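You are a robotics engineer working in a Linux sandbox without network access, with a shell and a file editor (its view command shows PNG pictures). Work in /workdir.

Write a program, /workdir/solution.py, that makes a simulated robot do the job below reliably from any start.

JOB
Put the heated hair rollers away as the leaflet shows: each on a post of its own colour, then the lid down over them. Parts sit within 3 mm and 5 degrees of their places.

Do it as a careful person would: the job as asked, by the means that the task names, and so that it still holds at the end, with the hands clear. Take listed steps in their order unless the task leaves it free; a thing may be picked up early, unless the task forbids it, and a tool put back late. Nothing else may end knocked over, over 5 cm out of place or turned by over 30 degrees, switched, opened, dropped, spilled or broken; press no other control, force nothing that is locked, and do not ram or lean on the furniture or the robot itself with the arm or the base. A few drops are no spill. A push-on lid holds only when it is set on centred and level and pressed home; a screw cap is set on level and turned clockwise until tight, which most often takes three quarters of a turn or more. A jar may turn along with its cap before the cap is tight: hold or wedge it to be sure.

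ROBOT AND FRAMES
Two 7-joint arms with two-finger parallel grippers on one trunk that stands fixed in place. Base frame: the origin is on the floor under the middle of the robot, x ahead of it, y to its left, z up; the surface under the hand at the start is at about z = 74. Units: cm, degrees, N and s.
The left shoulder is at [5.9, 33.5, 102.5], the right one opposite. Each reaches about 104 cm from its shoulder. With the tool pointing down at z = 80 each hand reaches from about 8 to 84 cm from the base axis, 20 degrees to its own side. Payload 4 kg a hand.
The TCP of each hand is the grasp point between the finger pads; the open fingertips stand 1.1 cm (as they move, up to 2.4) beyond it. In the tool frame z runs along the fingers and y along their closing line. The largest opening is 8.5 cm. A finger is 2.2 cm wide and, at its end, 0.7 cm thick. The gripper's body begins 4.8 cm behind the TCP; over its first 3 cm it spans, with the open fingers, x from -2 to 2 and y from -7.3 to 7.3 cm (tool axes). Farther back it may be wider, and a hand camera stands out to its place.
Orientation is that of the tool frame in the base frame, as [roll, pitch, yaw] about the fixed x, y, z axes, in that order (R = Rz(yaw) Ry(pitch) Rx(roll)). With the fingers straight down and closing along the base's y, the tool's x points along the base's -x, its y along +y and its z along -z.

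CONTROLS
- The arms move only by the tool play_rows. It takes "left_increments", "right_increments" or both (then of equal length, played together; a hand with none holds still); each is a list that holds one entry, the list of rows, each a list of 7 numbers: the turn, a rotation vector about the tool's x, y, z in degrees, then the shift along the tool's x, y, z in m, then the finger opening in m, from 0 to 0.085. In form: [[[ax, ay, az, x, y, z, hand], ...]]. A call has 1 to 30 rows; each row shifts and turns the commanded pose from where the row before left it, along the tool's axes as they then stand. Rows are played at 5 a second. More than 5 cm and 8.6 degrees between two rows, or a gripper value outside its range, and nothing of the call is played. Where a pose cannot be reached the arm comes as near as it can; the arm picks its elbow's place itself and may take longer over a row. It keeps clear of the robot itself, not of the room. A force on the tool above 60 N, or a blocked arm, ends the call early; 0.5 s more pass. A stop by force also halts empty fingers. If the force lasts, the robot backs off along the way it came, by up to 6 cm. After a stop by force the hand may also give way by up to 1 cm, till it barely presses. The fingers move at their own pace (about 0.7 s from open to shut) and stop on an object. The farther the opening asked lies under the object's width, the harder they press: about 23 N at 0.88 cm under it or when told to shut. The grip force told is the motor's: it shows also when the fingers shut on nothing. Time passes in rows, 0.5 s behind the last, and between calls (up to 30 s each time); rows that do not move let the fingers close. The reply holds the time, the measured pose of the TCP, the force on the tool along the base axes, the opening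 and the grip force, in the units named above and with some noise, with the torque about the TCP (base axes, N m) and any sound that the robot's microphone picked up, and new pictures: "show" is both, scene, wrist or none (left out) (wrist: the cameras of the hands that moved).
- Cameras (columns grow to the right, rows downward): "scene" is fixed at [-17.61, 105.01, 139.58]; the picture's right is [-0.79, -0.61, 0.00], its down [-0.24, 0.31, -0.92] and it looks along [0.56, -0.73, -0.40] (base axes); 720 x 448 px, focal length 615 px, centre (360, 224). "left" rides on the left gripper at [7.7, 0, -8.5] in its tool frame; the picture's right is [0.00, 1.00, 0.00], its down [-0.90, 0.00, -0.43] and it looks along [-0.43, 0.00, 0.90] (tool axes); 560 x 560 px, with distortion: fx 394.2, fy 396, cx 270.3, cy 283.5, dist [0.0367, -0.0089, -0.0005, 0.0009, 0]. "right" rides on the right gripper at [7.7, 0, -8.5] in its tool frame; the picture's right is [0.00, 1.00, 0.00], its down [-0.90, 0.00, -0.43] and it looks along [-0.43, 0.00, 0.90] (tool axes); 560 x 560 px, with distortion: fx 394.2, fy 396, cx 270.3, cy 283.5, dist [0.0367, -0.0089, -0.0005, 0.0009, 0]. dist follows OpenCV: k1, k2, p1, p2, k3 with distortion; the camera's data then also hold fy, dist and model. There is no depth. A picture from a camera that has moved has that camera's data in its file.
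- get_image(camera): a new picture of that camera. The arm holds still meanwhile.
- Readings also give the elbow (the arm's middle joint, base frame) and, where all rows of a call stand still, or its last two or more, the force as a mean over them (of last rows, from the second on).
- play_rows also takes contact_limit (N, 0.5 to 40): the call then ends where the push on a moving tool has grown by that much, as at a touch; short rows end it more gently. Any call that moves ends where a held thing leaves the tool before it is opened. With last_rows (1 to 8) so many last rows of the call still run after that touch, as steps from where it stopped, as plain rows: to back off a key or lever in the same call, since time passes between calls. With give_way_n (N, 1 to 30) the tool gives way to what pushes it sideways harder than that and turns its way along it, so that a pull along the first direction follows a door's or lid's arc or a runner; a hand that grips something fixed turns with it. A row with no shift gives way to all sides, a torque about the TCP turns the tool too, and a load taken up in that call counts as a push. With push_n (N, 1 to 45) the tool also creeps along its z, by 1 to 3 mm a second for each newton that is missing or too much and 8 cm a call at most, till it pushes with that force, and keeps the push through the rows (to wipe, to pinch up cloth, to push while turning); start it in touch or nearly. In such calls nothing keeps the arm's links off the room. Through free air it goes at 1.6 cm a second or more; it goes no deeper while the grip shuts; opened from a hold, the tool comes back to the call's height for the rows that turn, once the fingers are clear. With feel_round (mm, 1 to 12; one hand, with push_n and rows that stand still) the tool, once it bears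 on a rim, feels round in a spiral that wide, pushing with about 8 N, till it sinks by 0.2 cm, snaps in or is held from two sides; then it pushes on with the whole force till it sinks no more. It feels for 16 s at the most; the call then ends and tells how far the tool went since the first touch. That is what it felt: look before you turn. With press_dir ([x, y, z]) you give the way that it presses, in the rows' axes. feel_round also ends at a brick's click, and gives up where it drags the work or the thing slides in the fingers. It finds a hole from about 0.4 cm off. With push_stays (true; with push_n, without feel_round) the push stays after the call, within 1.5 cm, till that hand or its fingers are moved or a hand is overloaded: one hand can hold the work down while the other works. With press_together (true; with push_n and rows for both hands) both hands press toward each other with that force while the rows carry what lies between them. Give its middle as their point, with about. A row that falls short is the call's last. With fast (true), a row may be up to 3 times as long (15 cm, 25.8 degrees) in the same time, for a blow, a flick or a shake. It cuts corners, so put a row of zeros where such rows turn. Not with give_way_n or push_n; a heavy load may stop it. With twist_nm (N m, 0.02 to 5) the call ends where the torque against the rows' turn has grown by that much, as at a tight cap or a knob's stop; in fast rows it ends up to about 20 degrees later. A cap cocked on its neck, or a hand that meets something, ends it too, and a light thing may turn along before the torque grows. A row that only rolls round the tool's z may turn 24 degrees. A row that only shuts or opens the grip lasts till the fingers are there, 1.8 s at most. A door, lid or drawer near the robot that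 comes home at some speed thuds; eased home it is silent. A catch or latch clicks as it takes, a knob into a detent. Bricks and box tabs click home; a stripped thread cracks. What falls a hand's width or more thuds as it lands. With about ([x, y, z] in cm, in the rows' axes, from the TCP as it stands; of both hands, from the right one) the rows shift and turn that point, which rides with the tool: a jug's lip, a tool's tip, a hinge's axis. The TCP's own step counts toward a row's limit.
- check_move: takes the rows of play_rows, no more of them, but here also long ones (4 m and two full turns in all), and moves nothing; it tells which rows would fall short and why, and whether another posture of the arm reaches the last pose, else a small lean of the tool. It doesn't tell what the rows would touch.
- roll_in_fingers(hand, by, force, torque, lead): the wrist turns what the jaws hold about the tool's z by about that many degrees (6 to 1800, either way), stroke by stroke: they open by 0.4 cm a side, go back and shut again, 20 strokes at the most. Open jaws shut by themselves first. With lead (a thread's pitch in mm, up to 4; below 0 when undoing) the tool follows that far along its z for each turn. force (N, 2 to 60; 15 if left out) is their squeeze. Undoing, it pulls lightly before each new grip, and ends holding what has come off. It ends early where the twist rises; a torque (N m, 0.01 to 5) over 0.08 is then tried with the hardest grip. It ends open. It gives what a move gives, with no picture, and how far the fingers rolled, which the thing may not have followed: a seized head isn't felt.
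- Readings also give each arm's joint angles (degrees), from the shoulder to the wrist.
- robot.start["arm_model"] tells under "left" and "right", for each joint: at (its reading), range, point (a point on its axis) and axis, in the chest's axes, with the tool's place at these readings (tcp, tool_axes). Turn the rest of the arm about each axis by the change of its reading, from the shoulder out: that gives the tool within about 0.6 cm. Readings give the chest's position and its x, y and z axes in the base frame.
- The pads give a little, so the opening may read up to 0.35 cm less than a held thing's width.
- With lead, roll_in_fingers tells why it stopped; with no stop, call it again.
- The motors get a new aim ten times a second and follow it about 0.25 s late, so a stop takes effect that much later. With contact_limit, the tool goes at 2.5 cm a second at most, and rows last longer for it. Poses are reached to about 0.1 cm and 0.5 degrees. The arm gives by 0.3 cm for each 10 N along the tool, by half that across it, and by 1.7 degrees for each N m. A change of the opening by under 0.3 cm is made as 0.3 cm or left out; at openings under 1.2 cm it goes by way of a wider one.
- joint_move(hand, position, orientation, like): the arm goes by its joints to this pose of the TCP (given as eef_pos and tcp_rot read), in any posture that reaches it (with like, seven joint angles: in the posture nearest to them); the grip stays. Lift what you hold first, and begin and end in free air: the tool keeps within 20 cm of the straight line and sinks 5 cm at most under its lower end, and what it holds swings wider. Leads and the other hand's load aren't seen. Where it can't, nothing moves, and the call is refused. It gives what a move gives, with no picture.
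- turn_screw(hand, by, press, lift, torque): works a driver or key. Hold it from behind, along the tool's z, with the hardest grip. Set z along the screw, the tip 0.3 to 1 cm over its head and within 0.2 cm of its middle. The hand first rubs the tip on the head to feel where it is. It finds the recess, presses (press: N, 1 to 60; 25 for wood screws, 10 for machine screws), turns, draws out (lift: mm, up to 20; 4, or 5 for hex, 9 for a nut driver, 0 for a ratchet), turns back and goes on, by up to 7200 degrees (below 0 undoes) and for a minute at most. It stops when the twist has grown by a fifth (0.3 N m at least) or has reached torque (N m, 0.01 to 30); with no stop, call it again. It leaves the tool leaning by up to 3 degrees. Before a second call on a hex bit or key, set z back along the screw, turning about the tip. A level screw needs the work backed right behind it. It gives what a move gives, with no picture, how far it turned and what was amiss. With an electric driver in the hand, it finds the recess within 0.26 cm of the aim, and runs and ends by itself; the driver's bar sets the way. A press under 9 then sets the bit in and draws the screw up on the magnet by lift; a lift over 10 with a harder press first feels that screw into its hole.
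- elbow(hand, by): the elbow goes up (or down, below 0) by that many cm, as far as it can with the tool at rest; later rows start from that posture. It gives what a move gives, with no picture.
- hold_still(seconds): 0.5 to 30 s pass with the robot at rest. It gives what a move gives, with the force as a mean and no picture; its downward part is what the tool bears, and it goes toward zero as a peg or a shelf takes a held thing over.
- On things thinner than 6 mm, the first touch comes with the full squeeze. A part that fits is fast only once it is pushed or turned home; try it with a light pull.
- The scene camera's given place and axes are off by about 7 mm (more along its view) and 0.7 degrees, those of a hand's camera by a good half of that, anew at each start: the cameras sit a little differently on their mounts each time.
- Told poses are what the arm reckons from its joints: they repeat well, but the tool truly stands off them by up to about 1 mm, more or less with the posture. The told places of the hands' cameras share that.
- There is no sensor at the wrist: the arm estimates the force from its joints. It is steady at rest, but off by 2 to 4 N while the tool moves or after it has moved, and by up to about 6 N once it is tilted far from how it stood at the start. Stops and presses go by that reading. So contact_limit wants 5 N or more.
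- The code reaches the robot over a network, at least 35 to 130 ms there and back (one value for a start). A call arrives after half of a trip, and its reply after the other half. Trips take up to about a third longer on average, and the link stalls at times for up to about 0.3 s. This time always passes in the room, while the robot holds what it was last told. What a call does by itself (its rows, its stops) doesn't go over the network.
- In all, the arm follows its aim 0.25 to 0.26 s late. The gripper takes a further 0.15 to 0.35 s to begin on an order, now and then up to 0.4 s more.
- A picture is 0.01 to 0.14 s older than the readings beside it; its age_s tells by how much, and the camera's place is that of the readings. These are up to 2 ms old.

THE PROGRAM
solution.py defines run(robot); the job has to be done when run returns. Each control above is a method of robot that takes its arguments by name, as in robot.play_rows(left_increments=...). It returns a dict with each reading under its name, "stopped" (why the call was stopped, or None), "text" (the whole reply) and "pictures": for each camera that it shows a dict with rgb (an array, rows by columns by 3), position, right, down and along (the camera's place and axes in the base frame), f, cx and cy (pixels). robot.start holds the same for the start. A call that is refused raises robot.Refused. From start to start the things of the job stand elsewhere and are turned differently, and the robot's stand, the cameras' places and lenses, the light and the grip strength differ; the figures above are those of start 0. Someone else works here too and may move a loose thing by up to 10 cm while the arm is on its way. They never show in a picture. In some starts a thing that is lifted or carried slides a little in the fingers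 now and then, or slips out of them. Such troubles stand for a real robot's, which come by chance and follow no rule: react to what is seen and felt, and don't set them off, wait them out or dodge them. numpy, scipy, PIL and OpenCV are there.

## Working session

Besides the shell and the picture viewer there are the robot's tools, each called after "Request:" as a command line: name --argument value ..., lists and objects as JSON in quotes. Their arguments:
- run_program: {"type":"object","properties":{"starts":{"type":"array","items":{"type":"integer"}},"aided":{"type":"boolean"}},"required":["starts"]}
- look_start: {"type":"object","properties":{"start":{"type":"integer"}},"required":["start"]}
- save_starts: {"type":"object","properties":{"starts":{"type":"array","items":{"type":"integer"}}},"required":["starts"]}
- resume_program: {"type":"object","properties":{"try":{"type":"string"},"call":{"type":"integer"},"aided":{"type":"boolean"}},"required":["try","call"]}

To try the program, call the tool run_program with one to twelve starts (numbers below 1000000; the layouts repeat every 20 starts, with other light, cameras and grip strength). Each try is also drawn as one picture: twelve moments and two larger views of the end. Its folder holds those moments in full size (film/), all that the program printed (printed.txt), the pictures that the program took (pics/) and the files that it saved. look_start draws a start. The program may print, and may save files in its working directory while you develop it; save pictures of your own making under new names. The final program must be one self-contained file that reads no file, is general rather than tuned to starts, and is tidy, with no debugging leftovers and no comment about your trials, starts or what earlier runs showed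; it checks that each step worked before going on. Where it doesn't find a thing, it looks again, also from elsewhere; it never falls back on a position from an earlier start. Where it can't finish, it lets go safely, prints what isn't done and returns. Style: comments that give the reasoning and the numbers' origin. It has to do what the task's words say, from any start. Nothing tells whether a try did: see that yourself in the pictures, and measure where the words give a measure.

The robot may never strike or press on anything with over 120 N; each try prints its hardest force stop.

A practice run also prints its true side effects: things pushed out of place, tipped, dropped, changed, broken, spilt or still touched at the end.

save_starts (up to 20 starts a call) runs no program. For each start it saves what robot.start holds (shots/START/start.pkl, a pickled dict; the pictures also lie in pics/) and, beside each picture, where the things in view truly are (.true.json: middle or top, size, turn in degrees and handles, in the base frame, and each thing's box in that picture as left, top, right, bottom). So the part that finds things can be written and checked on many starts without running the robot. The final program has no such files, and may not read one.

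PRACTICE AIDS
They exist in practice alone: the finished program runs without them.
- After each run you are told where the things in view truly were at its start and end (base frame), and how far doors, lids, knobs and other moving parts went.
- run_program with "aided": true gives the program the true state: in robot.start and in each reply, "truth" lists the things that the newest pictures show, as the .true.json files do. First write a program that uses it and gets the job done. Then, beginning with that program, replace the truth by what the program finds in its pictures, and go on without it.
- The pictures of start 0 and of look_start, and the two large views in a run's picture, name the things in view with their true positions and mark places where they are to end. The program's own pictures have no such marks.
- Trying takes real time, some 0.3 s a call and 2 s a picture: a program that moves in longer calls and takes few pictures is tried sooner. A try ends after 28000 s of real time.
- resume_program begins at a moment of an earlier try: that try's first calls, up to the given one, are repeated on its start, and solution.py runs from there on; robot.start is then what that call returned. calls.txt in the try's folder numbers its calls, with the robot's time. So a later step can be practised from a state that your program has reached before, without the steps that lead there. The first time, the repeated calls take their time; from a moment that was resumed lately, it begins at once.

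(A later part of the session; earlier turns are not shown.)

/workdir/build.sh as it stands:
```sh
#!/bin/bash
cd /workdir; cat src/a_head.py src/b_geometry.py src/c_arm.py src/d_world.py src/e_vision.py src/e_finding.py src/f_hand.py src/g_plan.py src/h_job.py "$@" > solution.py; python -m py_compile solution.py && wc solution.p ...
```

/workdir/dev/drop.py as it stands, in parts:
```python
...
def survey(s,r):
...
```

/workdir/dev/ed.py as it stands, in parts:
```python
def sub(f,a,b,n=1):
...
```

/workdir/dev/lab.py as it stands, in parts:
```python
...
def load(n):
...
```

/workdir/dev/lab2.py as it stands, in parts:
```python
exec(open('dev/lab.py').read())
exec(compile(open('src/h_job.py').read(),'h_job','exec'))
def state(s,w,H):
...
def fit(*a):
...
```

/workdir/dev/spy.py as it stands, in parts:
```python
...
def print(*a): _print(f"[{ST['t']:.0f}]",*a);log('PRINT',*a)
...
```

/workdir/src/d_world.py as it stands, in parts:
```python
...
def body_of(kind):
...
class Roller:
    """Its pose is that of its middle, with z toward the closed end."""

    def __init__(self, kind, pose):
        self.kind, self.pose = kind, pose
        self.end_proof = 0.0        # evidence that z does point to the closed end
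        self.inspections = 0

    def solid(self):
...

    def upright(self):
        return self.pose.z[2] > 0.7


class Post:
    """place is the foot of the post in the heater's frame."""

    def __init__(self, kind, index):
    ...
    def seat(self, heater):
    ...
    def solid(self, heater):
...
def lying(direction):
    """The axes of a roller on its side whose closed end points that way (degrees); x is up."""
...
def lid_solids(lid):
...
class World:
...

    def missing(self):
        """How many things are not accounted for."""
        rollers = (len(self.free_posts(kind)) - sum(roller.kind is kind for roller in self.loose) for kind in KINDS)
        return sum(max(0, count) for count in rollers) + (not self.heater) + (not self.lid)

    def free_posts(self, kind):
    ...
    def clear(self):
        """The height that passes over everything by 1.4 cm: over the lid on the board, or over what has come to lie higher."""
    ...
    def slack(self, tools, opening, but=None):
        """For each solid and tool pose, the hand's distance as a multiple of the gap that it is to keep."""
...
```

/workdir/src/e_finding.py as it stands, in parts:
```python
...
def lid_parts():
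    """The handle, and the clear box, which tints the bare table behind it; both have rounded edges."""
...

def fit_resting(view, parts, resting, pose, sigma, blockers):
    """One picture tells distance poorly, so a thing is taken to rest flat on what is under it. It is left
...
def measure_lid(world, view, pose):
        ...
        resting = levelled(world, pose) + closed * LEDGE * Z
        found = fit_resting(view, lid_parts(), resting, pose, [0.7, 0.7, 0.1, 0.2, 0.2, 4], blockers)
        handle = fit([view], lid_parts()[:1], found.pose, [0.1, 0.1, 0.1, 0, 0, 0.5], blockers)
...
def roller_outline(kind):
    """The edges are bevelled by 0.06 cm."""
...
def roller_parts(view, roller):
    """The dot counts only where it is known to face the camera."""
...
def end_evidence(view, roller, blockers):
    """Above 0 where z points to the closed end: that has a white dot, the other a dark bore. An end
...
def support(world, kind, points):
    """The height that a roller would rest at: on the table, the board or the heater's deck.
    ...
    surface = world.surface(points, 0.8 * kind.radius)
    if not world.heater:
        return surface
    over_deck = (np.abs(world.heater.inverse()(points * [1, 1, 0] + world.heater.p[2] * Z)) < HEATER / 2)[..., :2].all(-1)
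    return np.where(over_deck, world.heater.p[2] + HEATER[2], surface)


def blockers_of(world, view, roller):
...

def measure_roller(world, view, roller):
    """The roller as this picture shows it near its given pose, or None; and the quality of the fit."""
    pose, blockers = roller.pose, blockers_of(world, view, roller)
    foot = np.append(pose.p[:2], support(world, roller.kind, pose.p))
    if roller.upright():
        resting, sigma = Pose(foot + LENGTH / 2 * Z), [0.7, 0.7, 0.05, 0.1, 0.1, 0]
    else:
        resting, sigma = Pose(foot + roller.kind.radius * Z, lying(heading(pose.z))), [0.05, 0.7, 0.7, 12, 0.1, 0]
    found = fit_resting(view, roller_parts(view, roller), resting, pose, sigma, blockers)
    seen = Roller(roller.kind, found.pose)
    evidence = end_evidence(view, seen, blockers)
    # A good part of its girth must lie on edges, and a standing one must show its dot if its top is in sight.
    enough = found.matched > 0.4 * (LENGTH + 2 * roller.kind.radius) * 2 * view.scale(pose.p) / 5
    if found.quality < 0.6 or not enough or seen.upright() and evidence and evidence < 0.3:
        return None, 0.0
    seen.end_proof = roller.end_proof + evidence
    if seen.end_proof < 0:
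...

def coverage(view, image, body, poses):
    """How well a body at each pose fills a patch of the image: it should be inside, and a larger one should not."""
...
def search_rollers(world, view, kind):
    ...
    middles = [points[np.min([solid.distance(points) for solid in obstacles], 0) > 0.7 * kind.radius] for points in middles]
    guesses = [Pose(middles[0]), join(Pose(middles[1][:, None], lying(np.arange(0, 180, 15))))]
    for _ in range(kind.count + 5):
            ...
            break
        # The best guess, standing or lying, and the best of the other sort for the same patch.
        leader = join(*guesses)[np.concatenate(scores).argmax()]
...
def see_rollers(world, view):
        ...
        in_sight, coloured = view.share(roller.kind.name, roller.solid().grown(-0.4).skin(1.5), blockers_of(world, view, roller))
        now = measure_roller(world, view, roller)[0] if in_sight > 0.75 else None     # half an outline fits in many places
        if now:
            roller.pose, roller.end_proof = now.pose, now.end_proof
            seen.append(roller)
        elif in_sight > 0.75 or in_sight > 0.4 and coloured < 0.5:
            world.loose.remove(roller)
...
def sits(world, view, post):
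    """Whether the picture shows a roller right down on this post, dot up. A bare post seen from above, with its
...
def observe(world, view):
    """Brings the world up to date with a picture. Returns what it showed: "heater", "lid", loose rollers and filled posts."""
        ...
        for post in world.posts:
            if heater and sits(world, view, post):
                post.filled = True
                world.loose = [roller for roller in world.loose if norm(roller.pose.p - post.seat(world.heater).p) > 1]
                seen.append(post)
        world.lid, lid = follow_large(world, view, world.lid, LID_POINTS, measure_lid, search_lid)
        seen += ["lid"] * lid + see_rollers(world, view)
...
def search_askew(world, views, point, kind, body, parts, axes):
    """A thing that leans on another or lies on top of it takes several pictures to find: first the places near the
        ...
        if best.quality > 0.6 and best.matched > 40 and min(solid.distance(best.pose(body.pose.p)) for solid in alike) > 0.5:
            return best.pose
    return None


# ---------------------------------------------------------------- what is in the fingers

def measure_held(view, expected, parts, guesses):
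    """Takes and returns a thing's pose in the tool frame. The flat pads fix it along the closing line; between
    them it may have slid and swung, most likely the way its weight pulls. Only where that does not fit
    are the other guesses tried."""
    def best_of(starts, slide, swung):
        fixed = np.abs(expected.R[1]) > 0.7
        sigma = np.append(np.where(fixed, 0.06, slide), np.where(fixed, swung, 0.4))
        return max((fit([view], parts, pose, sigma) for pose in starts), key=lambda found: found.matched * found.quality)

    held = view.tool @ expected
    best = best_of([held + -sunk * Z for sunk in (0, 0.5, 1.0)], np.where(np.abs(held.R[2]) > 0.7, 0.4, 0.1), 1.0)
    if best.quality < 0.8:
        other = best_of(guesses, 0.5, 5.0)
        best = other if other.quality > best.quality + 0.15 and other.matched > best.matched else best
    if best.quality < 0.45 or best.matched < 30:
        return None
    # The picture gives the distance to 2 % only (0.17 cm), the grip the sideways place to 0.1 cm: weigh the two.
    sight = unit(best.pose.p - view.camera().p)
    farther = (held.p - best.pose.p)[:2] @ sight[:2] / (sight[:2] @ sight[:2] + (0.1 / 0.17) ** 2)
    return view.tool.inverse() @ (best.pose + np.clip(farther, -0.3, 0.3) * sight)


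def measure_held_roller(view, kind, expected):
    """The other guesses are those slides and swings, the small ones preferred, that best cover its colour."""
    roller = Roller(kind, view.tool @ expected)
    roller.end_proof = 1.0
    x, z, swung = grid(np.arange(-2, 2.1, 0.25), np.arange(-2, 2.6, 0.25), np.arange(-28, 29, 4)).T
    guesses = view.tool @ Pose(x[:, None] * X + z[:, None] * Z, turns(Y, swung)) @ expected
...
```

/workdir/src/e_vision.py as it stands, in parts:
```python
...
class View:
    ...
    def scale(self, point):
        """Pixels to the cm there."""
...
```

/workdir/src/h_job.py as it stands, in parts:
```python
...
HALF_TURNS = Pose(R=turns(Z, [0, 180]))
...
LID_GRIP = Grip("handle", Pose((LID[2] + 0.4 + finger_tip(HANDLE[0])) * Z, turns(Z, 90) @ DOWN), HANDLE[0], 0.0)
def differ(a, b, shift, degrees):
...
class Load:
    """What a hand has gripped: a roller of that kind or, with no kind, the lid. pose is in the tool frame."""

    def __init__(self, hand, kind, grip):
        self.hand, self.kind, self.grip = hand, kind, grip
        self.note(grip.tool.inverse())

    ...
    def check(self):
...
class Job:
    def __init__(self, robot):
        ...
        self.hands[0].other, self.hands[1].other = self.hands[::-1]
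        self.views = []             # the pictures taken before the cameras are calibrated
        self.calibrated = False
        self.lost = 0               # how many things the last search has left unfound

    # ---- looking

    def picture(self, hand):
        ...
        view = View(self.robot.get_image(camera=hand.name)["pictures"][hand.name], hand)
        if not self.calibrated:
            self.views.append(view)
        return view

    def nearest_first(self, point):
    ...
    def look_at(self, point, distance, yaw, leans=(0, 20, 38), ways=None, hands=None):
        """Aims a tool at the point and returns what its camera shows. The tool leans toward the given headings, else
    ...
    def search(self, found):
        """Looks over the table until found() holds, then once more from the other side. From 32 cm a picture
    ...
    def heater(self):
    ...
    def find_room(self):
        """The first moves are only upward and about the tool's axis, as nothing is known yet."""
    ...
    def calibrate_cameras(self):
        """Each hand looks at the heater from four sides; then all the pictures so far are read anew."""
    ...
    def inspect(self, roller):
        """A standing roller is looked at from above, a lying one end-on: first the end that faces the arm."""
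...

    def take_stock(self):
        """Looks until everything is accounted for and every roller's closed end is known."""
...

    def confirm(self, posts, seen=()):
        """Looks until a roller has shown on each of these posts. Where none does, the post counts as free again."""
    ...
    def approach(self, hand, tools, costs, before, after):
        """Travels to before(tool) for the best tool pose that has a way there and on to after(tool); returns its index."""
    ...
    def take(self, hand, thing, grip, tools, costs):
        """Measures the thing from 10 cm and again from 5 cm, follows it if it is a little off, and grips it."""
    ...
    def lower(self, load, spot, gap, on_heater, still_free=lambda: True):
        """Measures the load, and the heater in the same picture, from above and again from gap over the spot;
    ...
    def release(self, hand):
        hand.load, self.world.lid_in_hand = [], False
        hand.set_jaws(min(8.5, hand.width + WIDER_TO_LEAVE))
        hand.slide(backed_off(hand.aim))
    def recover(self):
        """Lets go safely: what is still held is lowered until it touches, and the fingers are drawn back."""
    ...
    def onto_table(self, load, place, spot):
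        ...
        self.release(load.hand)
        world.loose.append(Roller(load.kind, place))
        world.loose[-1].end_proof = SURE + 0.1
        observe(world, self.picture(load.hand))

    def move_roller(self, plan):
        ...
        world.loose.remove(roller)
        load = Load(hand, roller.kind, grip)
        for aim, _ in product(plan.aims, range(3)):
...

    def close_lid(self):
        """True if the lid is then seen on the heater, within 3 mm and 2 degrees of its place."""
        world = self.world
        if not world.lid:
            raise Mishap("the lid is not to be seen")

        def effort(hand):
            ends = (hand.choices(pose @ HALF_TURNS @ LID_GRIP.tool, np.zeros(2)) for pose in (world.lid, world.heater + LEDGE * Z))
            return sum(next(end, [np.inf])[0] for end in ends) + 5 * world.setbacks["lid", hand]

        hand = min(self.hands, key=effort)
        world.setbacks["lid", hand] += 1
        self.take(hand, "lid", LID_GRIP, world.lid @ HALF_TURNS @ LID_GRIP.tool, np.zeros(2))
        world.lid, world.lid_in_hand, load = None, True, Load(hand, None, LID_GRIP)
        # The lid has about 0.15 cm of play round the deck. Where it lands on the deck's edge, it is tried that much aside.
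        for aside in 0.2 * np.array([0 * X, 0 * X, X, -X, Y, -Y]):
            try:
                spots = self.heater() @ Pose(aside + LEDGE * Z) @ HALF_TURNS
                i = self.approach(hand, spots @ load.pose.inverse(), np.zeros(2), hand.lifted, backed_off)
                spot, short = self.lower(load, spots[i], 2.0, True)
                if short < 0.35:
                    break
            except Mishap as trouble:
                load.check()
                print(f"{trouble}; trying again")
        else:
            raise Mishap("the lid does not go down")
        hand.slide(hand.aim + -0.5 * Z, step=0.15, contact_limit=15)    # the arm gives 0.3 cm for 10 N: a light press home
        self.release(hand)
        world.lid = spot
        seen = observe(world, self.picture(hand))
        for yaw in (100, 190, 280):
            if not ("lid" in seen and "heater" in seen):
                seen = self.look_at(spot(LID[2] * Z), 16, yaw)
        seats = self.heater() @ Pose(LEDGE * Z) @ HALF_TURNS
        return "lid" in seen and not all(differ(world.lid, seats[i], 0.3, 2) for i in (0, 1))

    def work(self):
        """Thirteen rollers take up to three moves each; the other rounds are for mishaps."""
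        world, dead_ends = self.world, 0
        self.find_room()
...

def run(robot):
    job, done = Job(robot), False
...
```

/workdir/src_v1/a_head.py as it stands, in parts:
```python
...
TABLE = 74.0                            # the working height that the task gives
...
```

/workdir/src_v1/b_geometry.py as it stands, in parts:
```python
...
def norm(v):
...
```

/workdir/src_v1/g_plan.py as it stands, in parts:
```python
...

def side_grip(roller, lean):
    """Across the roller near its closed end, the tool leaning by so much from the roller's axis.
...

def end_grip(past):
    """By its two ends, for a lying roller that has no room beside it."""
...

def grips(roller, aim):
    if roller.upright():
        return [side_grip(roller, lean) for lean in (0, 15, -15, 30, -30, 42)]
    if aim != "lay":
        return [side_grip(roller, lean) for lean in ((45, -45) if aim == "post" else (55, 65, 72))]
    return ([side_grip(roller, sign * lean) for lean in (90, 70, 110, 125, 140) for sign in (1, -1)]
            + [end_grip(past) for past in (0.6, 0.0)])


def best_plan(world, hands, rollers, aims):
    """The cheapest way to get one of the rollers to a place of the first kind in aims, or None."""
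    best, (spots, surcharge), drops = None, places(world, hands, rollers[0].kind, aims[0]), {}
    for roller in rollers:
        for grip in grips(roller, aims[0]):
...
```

```bash
cd /workdir && cat > /tmp/e.py <<'E'
exec(open('/workdir/dev/ed.py').read())
# ---- world
sub('d','''    def __init__(self, kind, pose):
        self.kind, self.pose = kind, pose
        self.end_proof = 0.0        # evidence that z does point to the closed end
        self.inspections = 0
''','''    def __init__(self, kind, pose, end_proof=0.0, askew=False):
        self.kind, self.pose = kind, pose
        self.end_proof = end_proof  # evidence that z does point to the closed end
        self.askew = askew          # it leans or lies among other things, where one picture cannot measure it
        self.inspections = 0
''')
sub('d','''        return self.pose.z[2] > 0.7

''','''        return self.pose.z[2] > 0.7

    def on_end(self):
        return abs(self.pose.z[2]) > 0.7

''')
sub('d','''    def missing(self):
        """How many things are not accounted for."""
        rollers = (len(self.free_posts(kind)) - sum(roller.kind is kind for roller in self.loose) for kind in KINDS)
        return sum(max(0, count) for count in rollers) + (not self.heater) + (not self.lid)
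''','''    def lacking(self, kind):
        return max(0, len(self.free_posts(kind)) - sum(roller.kind is kind for roller in self.loose))

    def missing(self):
        """How many things are not accounted for."""
        return sum(map(self.lacking, KINDS)) + (not self.heater) + (not self.lid)

    def over_heater(self, points):
        if not self.heater:
            return np.zeros(points.shape[:-1], bool)
        return (np.abs(self.heater.inverse()(points * [1, 1, 0] + self.heater.p[2] * Z)) < HEATER / 2)[..., :2].all(-1)

    def strays(self):
        """The rollers that have fallen onto the heater or against something."""
        return [roller for roller in self.loose if roller.askew or self.over_heater(roller.pose.p)]

    def covered(self):
        """Whether the lid is up on the heater, in its place or not."""
        return bool(self.lid and self.heater) and self.lid.p[2] > self.heater.p[2] + 0.7
''')
# ---- finding
sub('e','''    if not world.heater:
        return surface
    over_deck = (np.abs(world.heater.inverse()(points * [1, 1, 0] + world.heater.p[2] * Z)) < HEATER / 2)[..., :2].all(-1)
    return np.where(over_deck, world.heater.p[2] + HEATER[2], surface)
''','''    return np.where(world.over_heater(points), TABLE + BOARD[2] + HEATER[2], surface)


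def at_rest(world, roller):
    """The roller's pose set flat on what is under it, and how far it may be off that."""
    pose, foot = roller.pose, np.append(roller.pose.p[:2], support(world, roller.kind, roller.pose.p))
    if roller.on_end():
        return Pose(foot + LENGTH / 2 * Z, np.eye(3) if roller.upright() else DOWN), [0.7, 0.7, 0.05, 0.1, 0.1, 0]
    return Pose(foot + roller.kind.radius * Z, lying(heading(pose.z))), [0.05, 0.7, 0.7, 12, 0.1, 0]
''')
s=open('src/e_finding.py').read();i=s.index('def measure_roller(');j=s.index('def coverage(')
s=s[:i]+'''def measure_roller(world, view, roller):
    """The roller as this picture shows it near its given pose, or None; and the merit of the fit."""
    blockers = blockers_of(world, view, roller)
    found = fit_resting(view, roller_parts(view, roller), *at_rest(world, roller), roller.pose, blockers)
    seen = Roller(roller.kind, found.pose, roller.end_proof)
    evidence = end_evidence(view, seen, blockers)
    # A good part of its girth must lie on edges, and a standing one must show the right end if its top is in sight.
    enough = found.matched > 0.4 * (LENGTH + 2 * roller.kind.radius) * 2 * view.scale(roller.pose.p) / 5
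    if found.quality < 0.6 or not enough or seen.on_end() and evidence and evidence < 0.3:
        return None, 0.0
    seen.weigh(evidence)
    # One that lies along the sight line looks like a standing one: a dot speaks for standing, a bore rather for lying.
    return seen, found.quality + (0.3 * evidence if seen.upright() else -0.1 * seen.on_end())


'''+s[j:]
open('src/e_finding.py','w').write(s)
sub('d','''    def upright(self):''','''    def weigh(self, evidence):
        """Turns the pose round if the evidence now speaks for the other end."""
        self.end_proof += evidence
        if self.end_proof < 0:
            self.pose, self.end_proof = self.pose @ Pose(R=turns(X, 180)), -self.end_proof

    def upright(self):''')
sub('e','def fit_resting(view, parts, resting, pose, sigma, blockers):','def fit_resting(view, parts, resting, sigma, pose, blockers):')
sub('e','resting, pose, [0.7, 0.7, 0.1, 0.2, 0.2, 4], blockers)','resting, [0.7, 0.7, 0.1, 0.2, 0.2, 4], pose, blockers)')
sub('e','guesses = [Pose(middles[0]), join(','guesses = [Pose(middles[0]), Pose(middles[0], DOWN), join(')
sub('e','''        # The best guess, standing or lying, and the best of the other sort for the same patch.''','''        # The best guess, upright, upside down or lying, and the best of the other sorts for the same patch.''')
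sub('e','''        now = measure_roller(world, view, roller)[0] if in_sight > 0.75 else None     # half an outline fits in many places
        if now:
            roller.pose, roller.end_proof = now.pose, now.end_proof
            seen.append(roller)
        elif in_sight > 0.75 or in_sight > 0.4 and coloured < 0.5:''','''        measured = in_sight > 0.75 and not roller.askew     # half an outline fits in many places
        now = measure_roller(world, view, roller)[0] if measured else None
        if now or roller.askew and in_sight > 0.2 and coloured > 0.5:
            roller.pose, roller.end_proof = (now or roller).pose, (now or roller).end_proof
            seen.append(roller)
        elif measured or in_sight > 0.4 and coloured < 0.5:''')
sub('e','''            if heater and sits(world, view, post):
                post.filled = True
                world.loose = [roller for roller in world.loose if norm(roller.pose.p - post.seat(world.heater).p) > 1]
                seen.append(post)
''','''            there = [roller for roller in world.loose if heater and norm(roller.pose.p - post.seat(world.heater).p) < 1]
            if heater and not any(roller.askew for roller in there) and sits(world, view, post):
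                post.filled, world.loose = True, [roller for roller in world.loose if roller not in there]
                seen.append(post)
''')
sub('e','''    roller = Roller(kind, view.tool @ expected)
    roller.end_proof = 1.0
''','''    roller = Roller(kind, view.tool @ expected, end_proof=1.0)
''')
sub('e','''            return best.pose
    return None

''','''            return best
    return None


def see_askew(world, views, point):
    """Finds anew the strays and the rollers close to the point, and adds what is lacking there."""
    old = [roller for roller in world.loose if roller in world.strays() or norm(roller.pose.p - point) < 5]
    world.loose = [roller for roller in world.loose if roller not in old]
    tilts = np.vstack([turns(Z, np.arange(count) * 360 / count) @ turns(Y, 18 * i)      # about 18 degrees apart
                       for i, count in enumerate((1, 6, 12, 16, 20, 20))])
    for kind in KINDS:
        while world.lacking(kind):
            found = search_askew(world, views, point, kind, body_of(kind), [roller_outline(kind)], tilts)
            if not found:
                break
            roller = Roller(kind, found.pose, askew=True)
            blockers = blockers_of(world, views[0], roller)
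            flat = fit(views, [roller_outline(kind)], *at_rest(world, roller), blockers)
            if flat.matched * flat.quality > 0.8 * found.matched * found.quality:
                roller.pose, roller.askew = flat.pose, bool(world.over_heater(flat.pose.p))
            roller.weigh(sum(end_evidence(view, roller, blockers) for view in views))
            world.loose.append(roller)
    for roller in old:
        if world.lacking(roller.kind) and all(norm(roller.pose.p - other.pose.p) > 2 for other in world.loose):
            world.loose.append(roller)
    if not world.lid:       # on the rollers' tops, with one edge on the board, it leans by 38 degrees at most
        axes = swing_all(tilts[:19, :, 2])[:, None] @ turns(Z, np.arange(0, 180, 12))
        found = search_askew(world, views, point, KINDS[0], lid_solids(Pose())[1], lid_parts(), axes.reshape(-1, 3, 3))
        world.lid = found and found.pose

''')
sub('e','axes = swing_all(tilts[:19, :, 2])[:, None] @ turns(Z, np.arange(0, 180, 12))','axes = tilts[:19, None] @ turns(Z, np.arange(0, 180, 12))')
# ---- planning
s=open('src/g_plan.py').read();i=s.index('def side_grip(');j=s.index('def end_grip(')
s=s[:i]+'''def side_grip(kind, lean, flat, depth=None, past=1.0):
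    """Across the roller, the tool leaning by so much from its axis. The fingertips reach past the axis at a depth
    below the closed end; as a rule they cover the top 2 cm, which leaves most of it free to sink between its
    neighbours. flat tells that the roller lies on its side before or after the move."""
    R = turns(Y, lean) @ DOWN
    if depth is None:
        depth, cost = np.interp(abs(lean), [30, 75, 90], [1.0, 2.1, 3.1]), (min(abs(lean), abs(abs(lean) - 90)) / 22) ** 2
    else:
        cost = abs(depth - LENGTH / 2) + 5 * (1 - past)
    name = f"side {lean} {depth} {past}"
    if flat:    # the corner of a fingertip (1.1 cm from its middle) is to stay 0.3 cm over the table
        past = min(past, (kind.radius - 0.3 - 1.1 * abs(R[2, 2])) / abs(R[0, 2]))
    p = (LENGTH / 2 - depth) * Z + (past - finger_tip(2 * kind.radius)) * R[:, 2]
    return Grip(name, Pose(p, R), 2 * kind.radius, cost)


'''+s[j:]
i=s.index('def grips(');j=s.index('def best_plan(')
s=s[:i]+'''def grips(roller, aim):
    kind, flat = roller.kind, aim == "lay" or not roller.on_end()
    if roller.upright() and aim != "lay":
        return [side_grip(kind, lean, flat) for lean in (0, 15, -15, 30, -30, 42)]
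    if aim != "lay":
        return [side_grip(kind, lean, flat) for lean in ((45, -45) if aim == "post" else (55, 65, 72))]
    leans = [sign * lean for lean in (90, 70, 110, 125, 140, 50) for sign in (1, -1)]
    # Among posts the fingers go wherever there is a gap.
    depths = product((3.1, 2.0, 4.2, 0.9, 5.3), (1.0, 0.2)) if roller.askew else [(None, 1.0)]
    return [side_grip(kind, lean, flat, *how) for how in depths for lean in leans] + [end_grip(past) for past in (0.6, 0.0)]


'''+s[j:]
s+='''

def plan_clearing(world, hands):
    """Strays go to the table before anything else, the topmost first. Where the fingers
    cannot get at one, the nearest seated roller is taken off its post to make way."""
    strays = sorted(world.strays(), key=lambda roller: -roller.pose.p[2])
    for roller in strays:
        for aims in [("stand",)] * int(roller.upright()) + [("lay",)]:
            plan = best_plan(world, hands, [roller], aims)
            if plan:
                return plan
    gaps = {post: strays[0].solid().distance(post.seat(world.heater).p) - post.kind.radius for post in world.posts if post.filled}
    for post in sorted((post for post in gaps if gaps[post] < 5), key=gaps.get):
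        post.filled = False
        world.loose.append(Roller(post.kind, post.seat(world.heater), end_proof=1.0, askew=True))
        plan = best_plan(world, hands, world.loose[-1:], ("stand",))
        if plan:
            return plan
        post.filled = bool(world.loose.pop())
    return None
'''
open('src/g_plan.py','w').write(s)
# ---- job
sub('h','''        self.views = []             # the pictures taken before the cameras are calibrated
''','''        self.views = []             # all pictures till the cameras are calibrated, then the last few
''')
sub('h','''        self.lost = 0               # how many things the last search has left unfound
''','''        self.lost = 0               # how many things the last search has left unfound
        self.mishaps = 0            # in a row
''')
sub('h','''        if not self.calibrated:
            self.views.append(view)
        return view
''','''        self.views = (self.views[-6:] if self.calibrated else self.views) + [view]
        return view
''')
s=open('src/h_job.py').read();i=s.index('    def take_stock(');j=s.index('    def confirm(')
s=s[:i]+'''    def survey(self, point):
        """Looks at a place from above and from four sides for things that lie askew there."""
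        self.views = []
        for yaw, lean, way in ((100, 0, 0), (280, 0, 0), (100, 32, 0), (100, 32, 90), (190, 32, -90), (10, 25, 180)):
            self.look_at(point, 20, yaw, (lean, lean + 12), (way, way + 35, way - 35))
        if len(self.views) > 2 and self.world.heater:
            see_askew(self.world, self.views, point)

    def take_stock(self):
        """Looks until everything is accounted for and every roller's closed end is known. What cannot be
        found flat on the table may lie on the heater or askew near where it was lost."""
        world = self.world
        if self.mishaps % 3 == 2 and world.trail is not None:
            self.survey(np.append(world.trail[:2], TABLE + 5))
        for _ in range(25):
            self.lost, trail = min(self.lost, world.missing()), world.trail
            unsure = [roller for roller in world.loose
                      if roller.end_proof < SURE and roller.inspections < 4 and roller not in world.strays()]
            if world.missing() > self.lost:
                self.search(lambda: world.missing() <= self.lost)
                for point in (self.heater().p, trail):
                    if world.missing() > self.lost and point is not None:
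                        self.survey(np.append(point[:2], TABLE + 8))
                self.lost = world.missing()
            elif unsure:
                self.inspect(unsure[0])
            else:
                break
        self.heater()
        if world.strays():
            self.survey(max((roller.pose.p for roller in world.strays()), key=lambda p: p[2]))

'''+s[j:]
i=s.index('    def close_lid(');j=s.index('def run(')
s=s[:i]+'''    def close_lid(self):
        world = self.world

        def effort(hand):
            ends = (hand.choices(pose @ HALF_TURNS @ LID_GRIP.tool, np.zeros(2)) for pose in (world.lid, world.heater + LEDGE * Z))
            return sum(next(end, [np.inf])[0] for end in ends) + 5 * world.setbacks["lid", hand]

        hand = min(self.hands, key=effort)
        world.setbacks["lid", hand] += 1
        self.take(hand, "lid", LID_GRIP, world.lid @ HALF_TURNS @ LID_GRIP.tool, np.zeros(2))
        world.lid, world.lid_in_hand, load = None, True, Load(hand, None, LID_GRIP)
        # The lid has about 0.15 cm of play round the deck. Where it lands on the deck's edge, it is tried that much aside.
        for aside in 0.2 * np.array([0 * X, 0 * X, X, -X, Y, -Y]):
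            try:
                spots = self.heater() @ Pose(aside + LEDGE * Z) @ HALF_TURNS
                i = self.approach(hand, spots @ load.pose.inverse(), np.zeros(2), hand.lifted, backed_off)
                if self.lower(load, spots[i], 2.0, True)[1] < 0.35:
                    # The arm gives 0.3 cm for 10 N: a light press home.
                    hand.slide(hand.aim + -0.5 * Z, step=0.15, contact_limit=15)
                    return self.release(hand)
            except Mishap as trouble:
                load.check()
                print(f"{trouble}; trying again")
        raise Mishap("the lid does not go down")

    def lid_is_down(self):
        """Whether one picture shows both lid and heater, the lid within 3 mm and 2 degrees of its place."""
        world = self.world
        for yaw in (100, 190, 280, 10):
            seen = self.look_at(self.heater()((LEDGE + LID[2]) * Z), 16, yaw)
            if "lid" in seen and "heater" in seen:
                return not all(differ(world.lid, seat, 0.3, 2) for seat in world.heater @ Pose(LEDGE * Z) @ HALF_TURNS)
        return False

    def next_step(self):
        """Does what comes next in the leaflet's order; False if there is no way to."""
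        world = self.world
        kind = next((kind for kind in KINDS if world.free_posts(kind)), None)
        if kind:
            plan = plan_clearing(world, self.hands) if world.strays() else plan_move(world, self.hands, kind)
            if plan:
                self.move_roller(plan)
            return bool(plan)
        if world.lid and (world.covered() or self.confirm(world.posts)):
            self.close_lid()
        return bool(world.lid)

    def work(self):
        """Thirteen rollers take up to three moves each; the other rounds are for mishaps."""
        world, dead_ends = self.world, 0
        self.find_room()
        for _ in range(80):
            try:
                if not self.calibrated:
                    self.calibrate_cameras()
                self.take_stock()
                if world.covered() and self.lid_is_down():
                    return True
                if not self.next_step():
                    dead_ends += 1
                    if dead_ends == 3:
                        break
                    self.lost, world.loose = 0, []      # everything is looked for afresh
                    world.setbacks.clear()
                self.mishaps = 0
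            except (Mishap, self.robot.Refused) as trouble:
                print(f"{trouble}; planning anew")
                self.mishaps += 1
                self.recover()
        return False


'''+s[j:]
open('src/h_job.py','w').write(s)
sub('h','''        hand.load, self.world.lid_in_hand = [], False
''','''        if self.world.lid_in_hand and hand.holds(LID_GRIP.width):
            self.world.lid = hand.pose @ hand.load[0].pose @ Pose(-LID[2] / 2 * Z)
        hand.load, self.world.lid_in_hand = [], False
''')
sub('h','''        world.loose.append(Roller(load.kind, place))
        world.loose[-1].end_proof = SURE + 0.1
''','''        world.loose.append(Roller(load.kind, place, load.end_proof))
''')
sub('h','''    def __init__(self, hand, kind, grip):
        self.hand, self.kind, self.grip = hand, kind, grip
''','''    def __init__(self, hand, kind, grip, end_proof=0.0):
        self.hand, self.kind, self.grip, self.end_proof = hand, kind, grip, end_proof
''')
sub('h','load = Load(hand, roller.kind, grip)','load = Load(hand, roller.kind, grip, min(roller.end_proof, SURE + 0.1))')
E
python /tmp/e.py; cat > dev/n1.py <<'E'
exec(open('dev/lab2.py').read())
def case(f):
    S,w,H=load(f);V=[state(s,w,H) for s in S[:-1]];state(S[-1],w,H);T={}
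    for s in S[:-1]:
        for t in s['truth']: T[t['name'],tuple(np.round(t['centre']))]=t
    return V,w,H,list(T.values())
if __name__=='__main__':
  for f in sys.argv[1:]:
    V,w,H,T=case(f);old=list(w.loose);t0=time.time()
    see_askew(w,V[:5],w.heater.p+7*Z)
    for o in w.loose:
        if o in old and o not in w.strays(): continue
        t=min((t for t in T if o.kind.name in t['name']),key=lambda t:norm(o.pose.p-t['centre']))
        print(f[6:],o.kind.name,'old'*(o in old),f'{time.time()-t0:.1f}s',o.pose.p,'err',o.pose.p-t['centre'],f"tilt {angle(o.pose.z,Z):.0f}/{t['tilt']} ev {o.end_proof:.1f}",o.askew)
    for k in range(6):
        if not w.strays(): break
        t0=time.time();p=plan_clearing(w,list(H.values()))
        print('   plan',f'{time.time()-t0:.1f}s',p and (p.roller.kind.name,p.roller.pose.p,p.hand.name,p.grip.name,p.aims,round(p.cost,1)))
        if not p: break
        w.loose.remove(p.roller)
E
export OMP_NUM_THREADS=1; python dev/n1.py cases/*/*.pkl
```

```text
start72/011_121.pkl teal  0.4s [34.11  6.26 75.14] err [-0.79  0.16  0.04] tilt 90/89 ev 0.5 False
start74/011_15.pkl purple  0.8s [64.35 13.32 82.3 ] err [-0.05  0.02  0.  ] tilt 0/0 ev 5.0 True
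   plan 0.3s ('purple', array([64.35, 13.32, 82.3 ]), 'left', 'side 0 1.0 1.0', ('stand',), np.float64(0.4))
start77/011_57.pkl teal  0.6s [53.1   7.92 82.31] err [-0.1  -0.08  0.01] tilt 0/0 ev 5.0 True
   plan 0.5s ('teal', array([53.1 ,  7.92, 82.31]), 'right', 'side 0 1.0 1.0', ('stand',), np.float64(2.9))
start78/011_62.pkl teal  0.6s [61.36  4.85 80.3 ] err [-0.04 -0.05 -0.  ] tilt 90/90 ev 0.0 True
   plan 4.2s ('pink', array([63.88,  4.03, 82.3 ]), 'left', 'side 0 1.0 1.0', ('stand',), np.float64(2.8))
   plan 3.9s ('pink', array([58.8 ,  6.19, 82.3 ]), 'left', 'side 0 1.0 1.0', ('stand',), np.float64(2.0))
   plan 4.2s ('purple', array([61.75, -0.97, 82.3 ]), 'right', 'side 0 1.0 1.0', ('stand',), np.float64(0.7))
   plan 4.0s ('purple', array([56.67,  1.2 , 82.3 ]), 'right', 'side 0 1.0 1.0', ('stand',), np.float64(0.7))
   plan 3.7s None
start78/011_70.pkl teal  0.6s [61.21  4.91 80.31] err [0.01 0.01 0.01] tilt 90/90 ev 0.9 True
   plan 3.8s ('pink', array([58.8 ,  6.18, 82.28]), 'left', 'side 0 1.0 1.0', ('stand',), np.float64(2.8))
   plan 4.7s ('pink', array([63.89,  4.01, 82.28]), 'left', 'side 0 1.0 1.0', ('stand',), np.float64(2.3))
   plan 4.1s ('purple', array([61.76, -0.98, 82.28]), 'right', 'side 0 1.0 1.0', ('stand',), np.float64(0.7))
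   plan 4.2s ('purple', array([56.67,  1.19, 82.28]), 'right', 'side 0 1.0 1.0', ('stand',), np.float64(0.7))
   plan 4.1s None
start78/011_90.pkl teal  1.0s [61.22  4.88 80.32] err [ 0.02 -0.02  0.02] tilt 90/90 ev 0.0 True
start78/011_90.pkl teal  1.0s [67.11  5.77 80.32] err [ 0.01 -0.03  0.02] tilt 90/90 ev 0.7 True
   plan 6.2s ('pink', array([58.84,  6.19, 82.33]), 'left', 'side 0 1.0 1.0', ('stand',), np.float64(2.8))
   plan 6.4s ('pink', array([63.93,  4.02, 82.33]), 'left', 'side 0 1.0 1.0', ('stand',), np.float64(2.0))
   plan 6.5s ('purple', array([61.8 , -0.97, 82.34]), 'right', 'side 0 1.0 1.0', ('stand',), np.float64(0.7))
   plan 6.4s ('teal', array([63.31,  9.63, 82.32]), 'left', 'side 0 1.0 1.0', ('stand',), np.float64(0.8))
   plan 7.5s ('purple', array([56.72,  1.19, 82.34]), 'right', 'side 0 1.0 1.0', ('stand',), np.float64(0.7))
   plan 7.7s ('teal', array([59.24, 11.36, 82.32]), 'left', 'side 0 1.0 1.0', ('stand',), np.float64(1.1))
```

```bash
cd /workdir && cat > dev/n2.py <<'E'
exec(open('dev/n1.py').read().split("if __name__")[0])
for f in ('cases/start78/011_70.pkl','cases/start76/011_74.pkl'):
    V,w,H,T=case(f);print(f,[p.filled for p in w.posts],[(o.kind.name,o.pose.p,o.upright()) for o in w.loose]);print([(t['name'][6:10],t['centre'],t['tilt']) for t in T if t['centre'][2]<82 or t['tilt']])
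    w.loose=[o for o in w.loose if norm(o.pose.p-w.heater.p)>22]
    for v in V[:5]: observe(w,v);print('  ',[(o.kind.name,o.pose.p,round(float(o.pose.z[2]),1)) for o in w.loose if norm(o.pose.p-w.heater.p)<22])
V,w,H,T=case('cases/start78/011_62.pkl');see_askew(w,V[:5],w.heater.p+7*Z);o=w.strays()[0]
for p in w.posts:
    if o.solid().distance(p.seat(w.heater).p)-p.kind.radius<5: p.filled=False
res=[]
for g in grips(o,'lay'):
    tools=join(join(o.pose)[:,None]@SPINS@g.tool);tools=tools[(tools.z[:,2]<-.1)&(np.abs(tools.y[:,2])<.6)]
    if not len(tools): continue
    s=w.slack(tools,g.width+1.2,o);i=s.min(0).argmax();res.append((round(s.min(0)[i],2),g.name,s[:,i].argmin()-5-len(w.loose),round(tools.y[i,2],2)))
print(sorted(res)[::-1][:12])
E
export OMP_NUM_THREADS=1; python dev/n2.py | sed 's/array//g; s/np.float64//g; s/np.int64//g; s/np.True_/T/g; s/np.False_/F/g'
```

```text
cases/start78/011_70.pkl [True, True, True, True, True, True, True, True, True, False, False, False, False] [('teal', ([ 70.6 , -12.53,  78.1 ]), T), ('teal', ([ 74.08, -25.98,  78.14]), T), ('teal', ([61.23,  4.95, 80.37]), F), ('teal', ([73.54, 13.32, 76.16]), F)]
[(' hea', [61.2, 4.7, 79.4], 0), ('teal', [64.7, 7.6, 83.1], 47), ('teal', [61.2, 4.9, 80.3], 90), ('teal', [70.6, -12.5, 78.1], 0), ('teal', [74.1, -26.1, 78.1], 0), ('roll', [69.3, 31.9, 80.3], 0), (' boa', [64.0, 5.0, 74.5], 0)]
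   [('teal', ([61.26,  4.96, 80.33]), 0.0)]
   [('teal', ([61.26,  4.96, 80.33]), 0.0)]
   [('teal', ([61.27,  5.13, 80.35]), -0.0)]
   [('teal', ([61.21,  4.89, 80.36]), -0.0), ('teal', ([ 70.64, -12.49,  78.09]), 1.0)]
   [('teal', ([61.21,  4.89, 80.36]), -0.0), ('teal', ([ 70.6 , -12.53,  78.1 ]), 1.0), ('teal', ([73.54, 13.32, 76.16]), 0.0)]
cases/start76/011_74.pkl [True, True, True, True, False, False, False, False, False, False, False, False, False] [('pink', ([44.6 , 12.66, 77.1 ]), T), ('teal', ([72.38, 14.96, 78.11]), T), ('pink', ([ 83.78, -23.87,  75.53]), F), ('teal', ([52.92, -5.48, 78.1 ]), T), ('teal', ([ 56.94, -19.15,  78.11]), T), ('teal', ([ 70.01, -28.13,  75.14]), F), ('pink', ([65.2 , -5.65, 76.47]), F), ('pink', ([ 58.31, -10.42,  76.51]), F)]
[(' hea', [58.5, 10.0, 79.4], 0), (' pin', [65.1, -5.5, 76.5], 90), (' pin', [44.7, 12.8, 77.1], 0), (' pin', [59.0, -6.8, 78.1], 180), (' pin', [83.6, -24.0, 75.5], 90), ('teal', [52.9, -5.3, 78.1], 0), ('teal', [57.0, -19.2, 78.1], 0), ('teal', [59.0, -14.3, 76.1], 90), ('teal', [72.4, 15.0, 78.1], 0), ('teal', [70.0, -28.1, 75.1], 90), ('roll', [66.8, 39.5, 80.3], 0), (' boa', [64.0, 10.0, 74.5], 0)]
   [('pink', ([44.59, 12.64, 77.11]), 1.0), ('teal', ([72.35, 14.94, 78.1 ]), 1.0)]
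   [('pink', ([44.59, 12.7 , 77.09]), 1.0), ('teal', ([72.35, 14.94, 78.1 ]), 1.0)]
   [('pink', ([44.6 , 12.68, 77.1 ]), 1.0), ('teal', ([72.38, 14.96, 78.11]), 1.0)]
   [('pink', ([44.6 , 12.66, 77.1 ]), 1.0), ('teal', ([72.38, 14.96, 78.11]), 1.0), ('pink', ([59.07, -7.21, 78.09]), -1.0), ('teal', ([52.91, -5.62, 78.09]), 1.0)]
   [('pink', ([44.6 , 12.66, 77.1 ]), 1.0), ('teal', ([72.38, 14.96, 78.11]), 1.0), ('pink', ([59.23, -6.96, 78.07]), -1.0), ('teal', ([52.92, -5.48, 78.1 ]), 1.0), ('pink', ([65.2 , -5.65, 76.47]), -0.0)]
[((0.13), 'side 90 5.3 0.2', (6), (-0.0)), ((0.13), 'side -90 5.3 0.2', (6), (0.0)), ((-0.6), 'side 90 5.3 1.0', (6), (-0.0)), ((-0.6), 'side -90 5.3 1.0', (6), (0.0)), ((-0.7), 'ends 0.0', (9), (-0.0)), ((-1.03), 'ends 0.6', (10), (-0.0)), ((-1.07), 'side 110 5.3 0.2', (1), (-0.0)), ((-1.07), 'side -110 5.3 0.2', (1), (0.0)), ((-1.4), 'side 50 0.9 1.0', (5), (-0.0)), ((-1.4), 'side 50 0.9 0.2', (5), (-0.0)), ((-1.4), 'side -50 0.9 1.0', (5), (0.0)), ((-1.4), 'side -50 0.9 0.2', (5), (0.0))]
```

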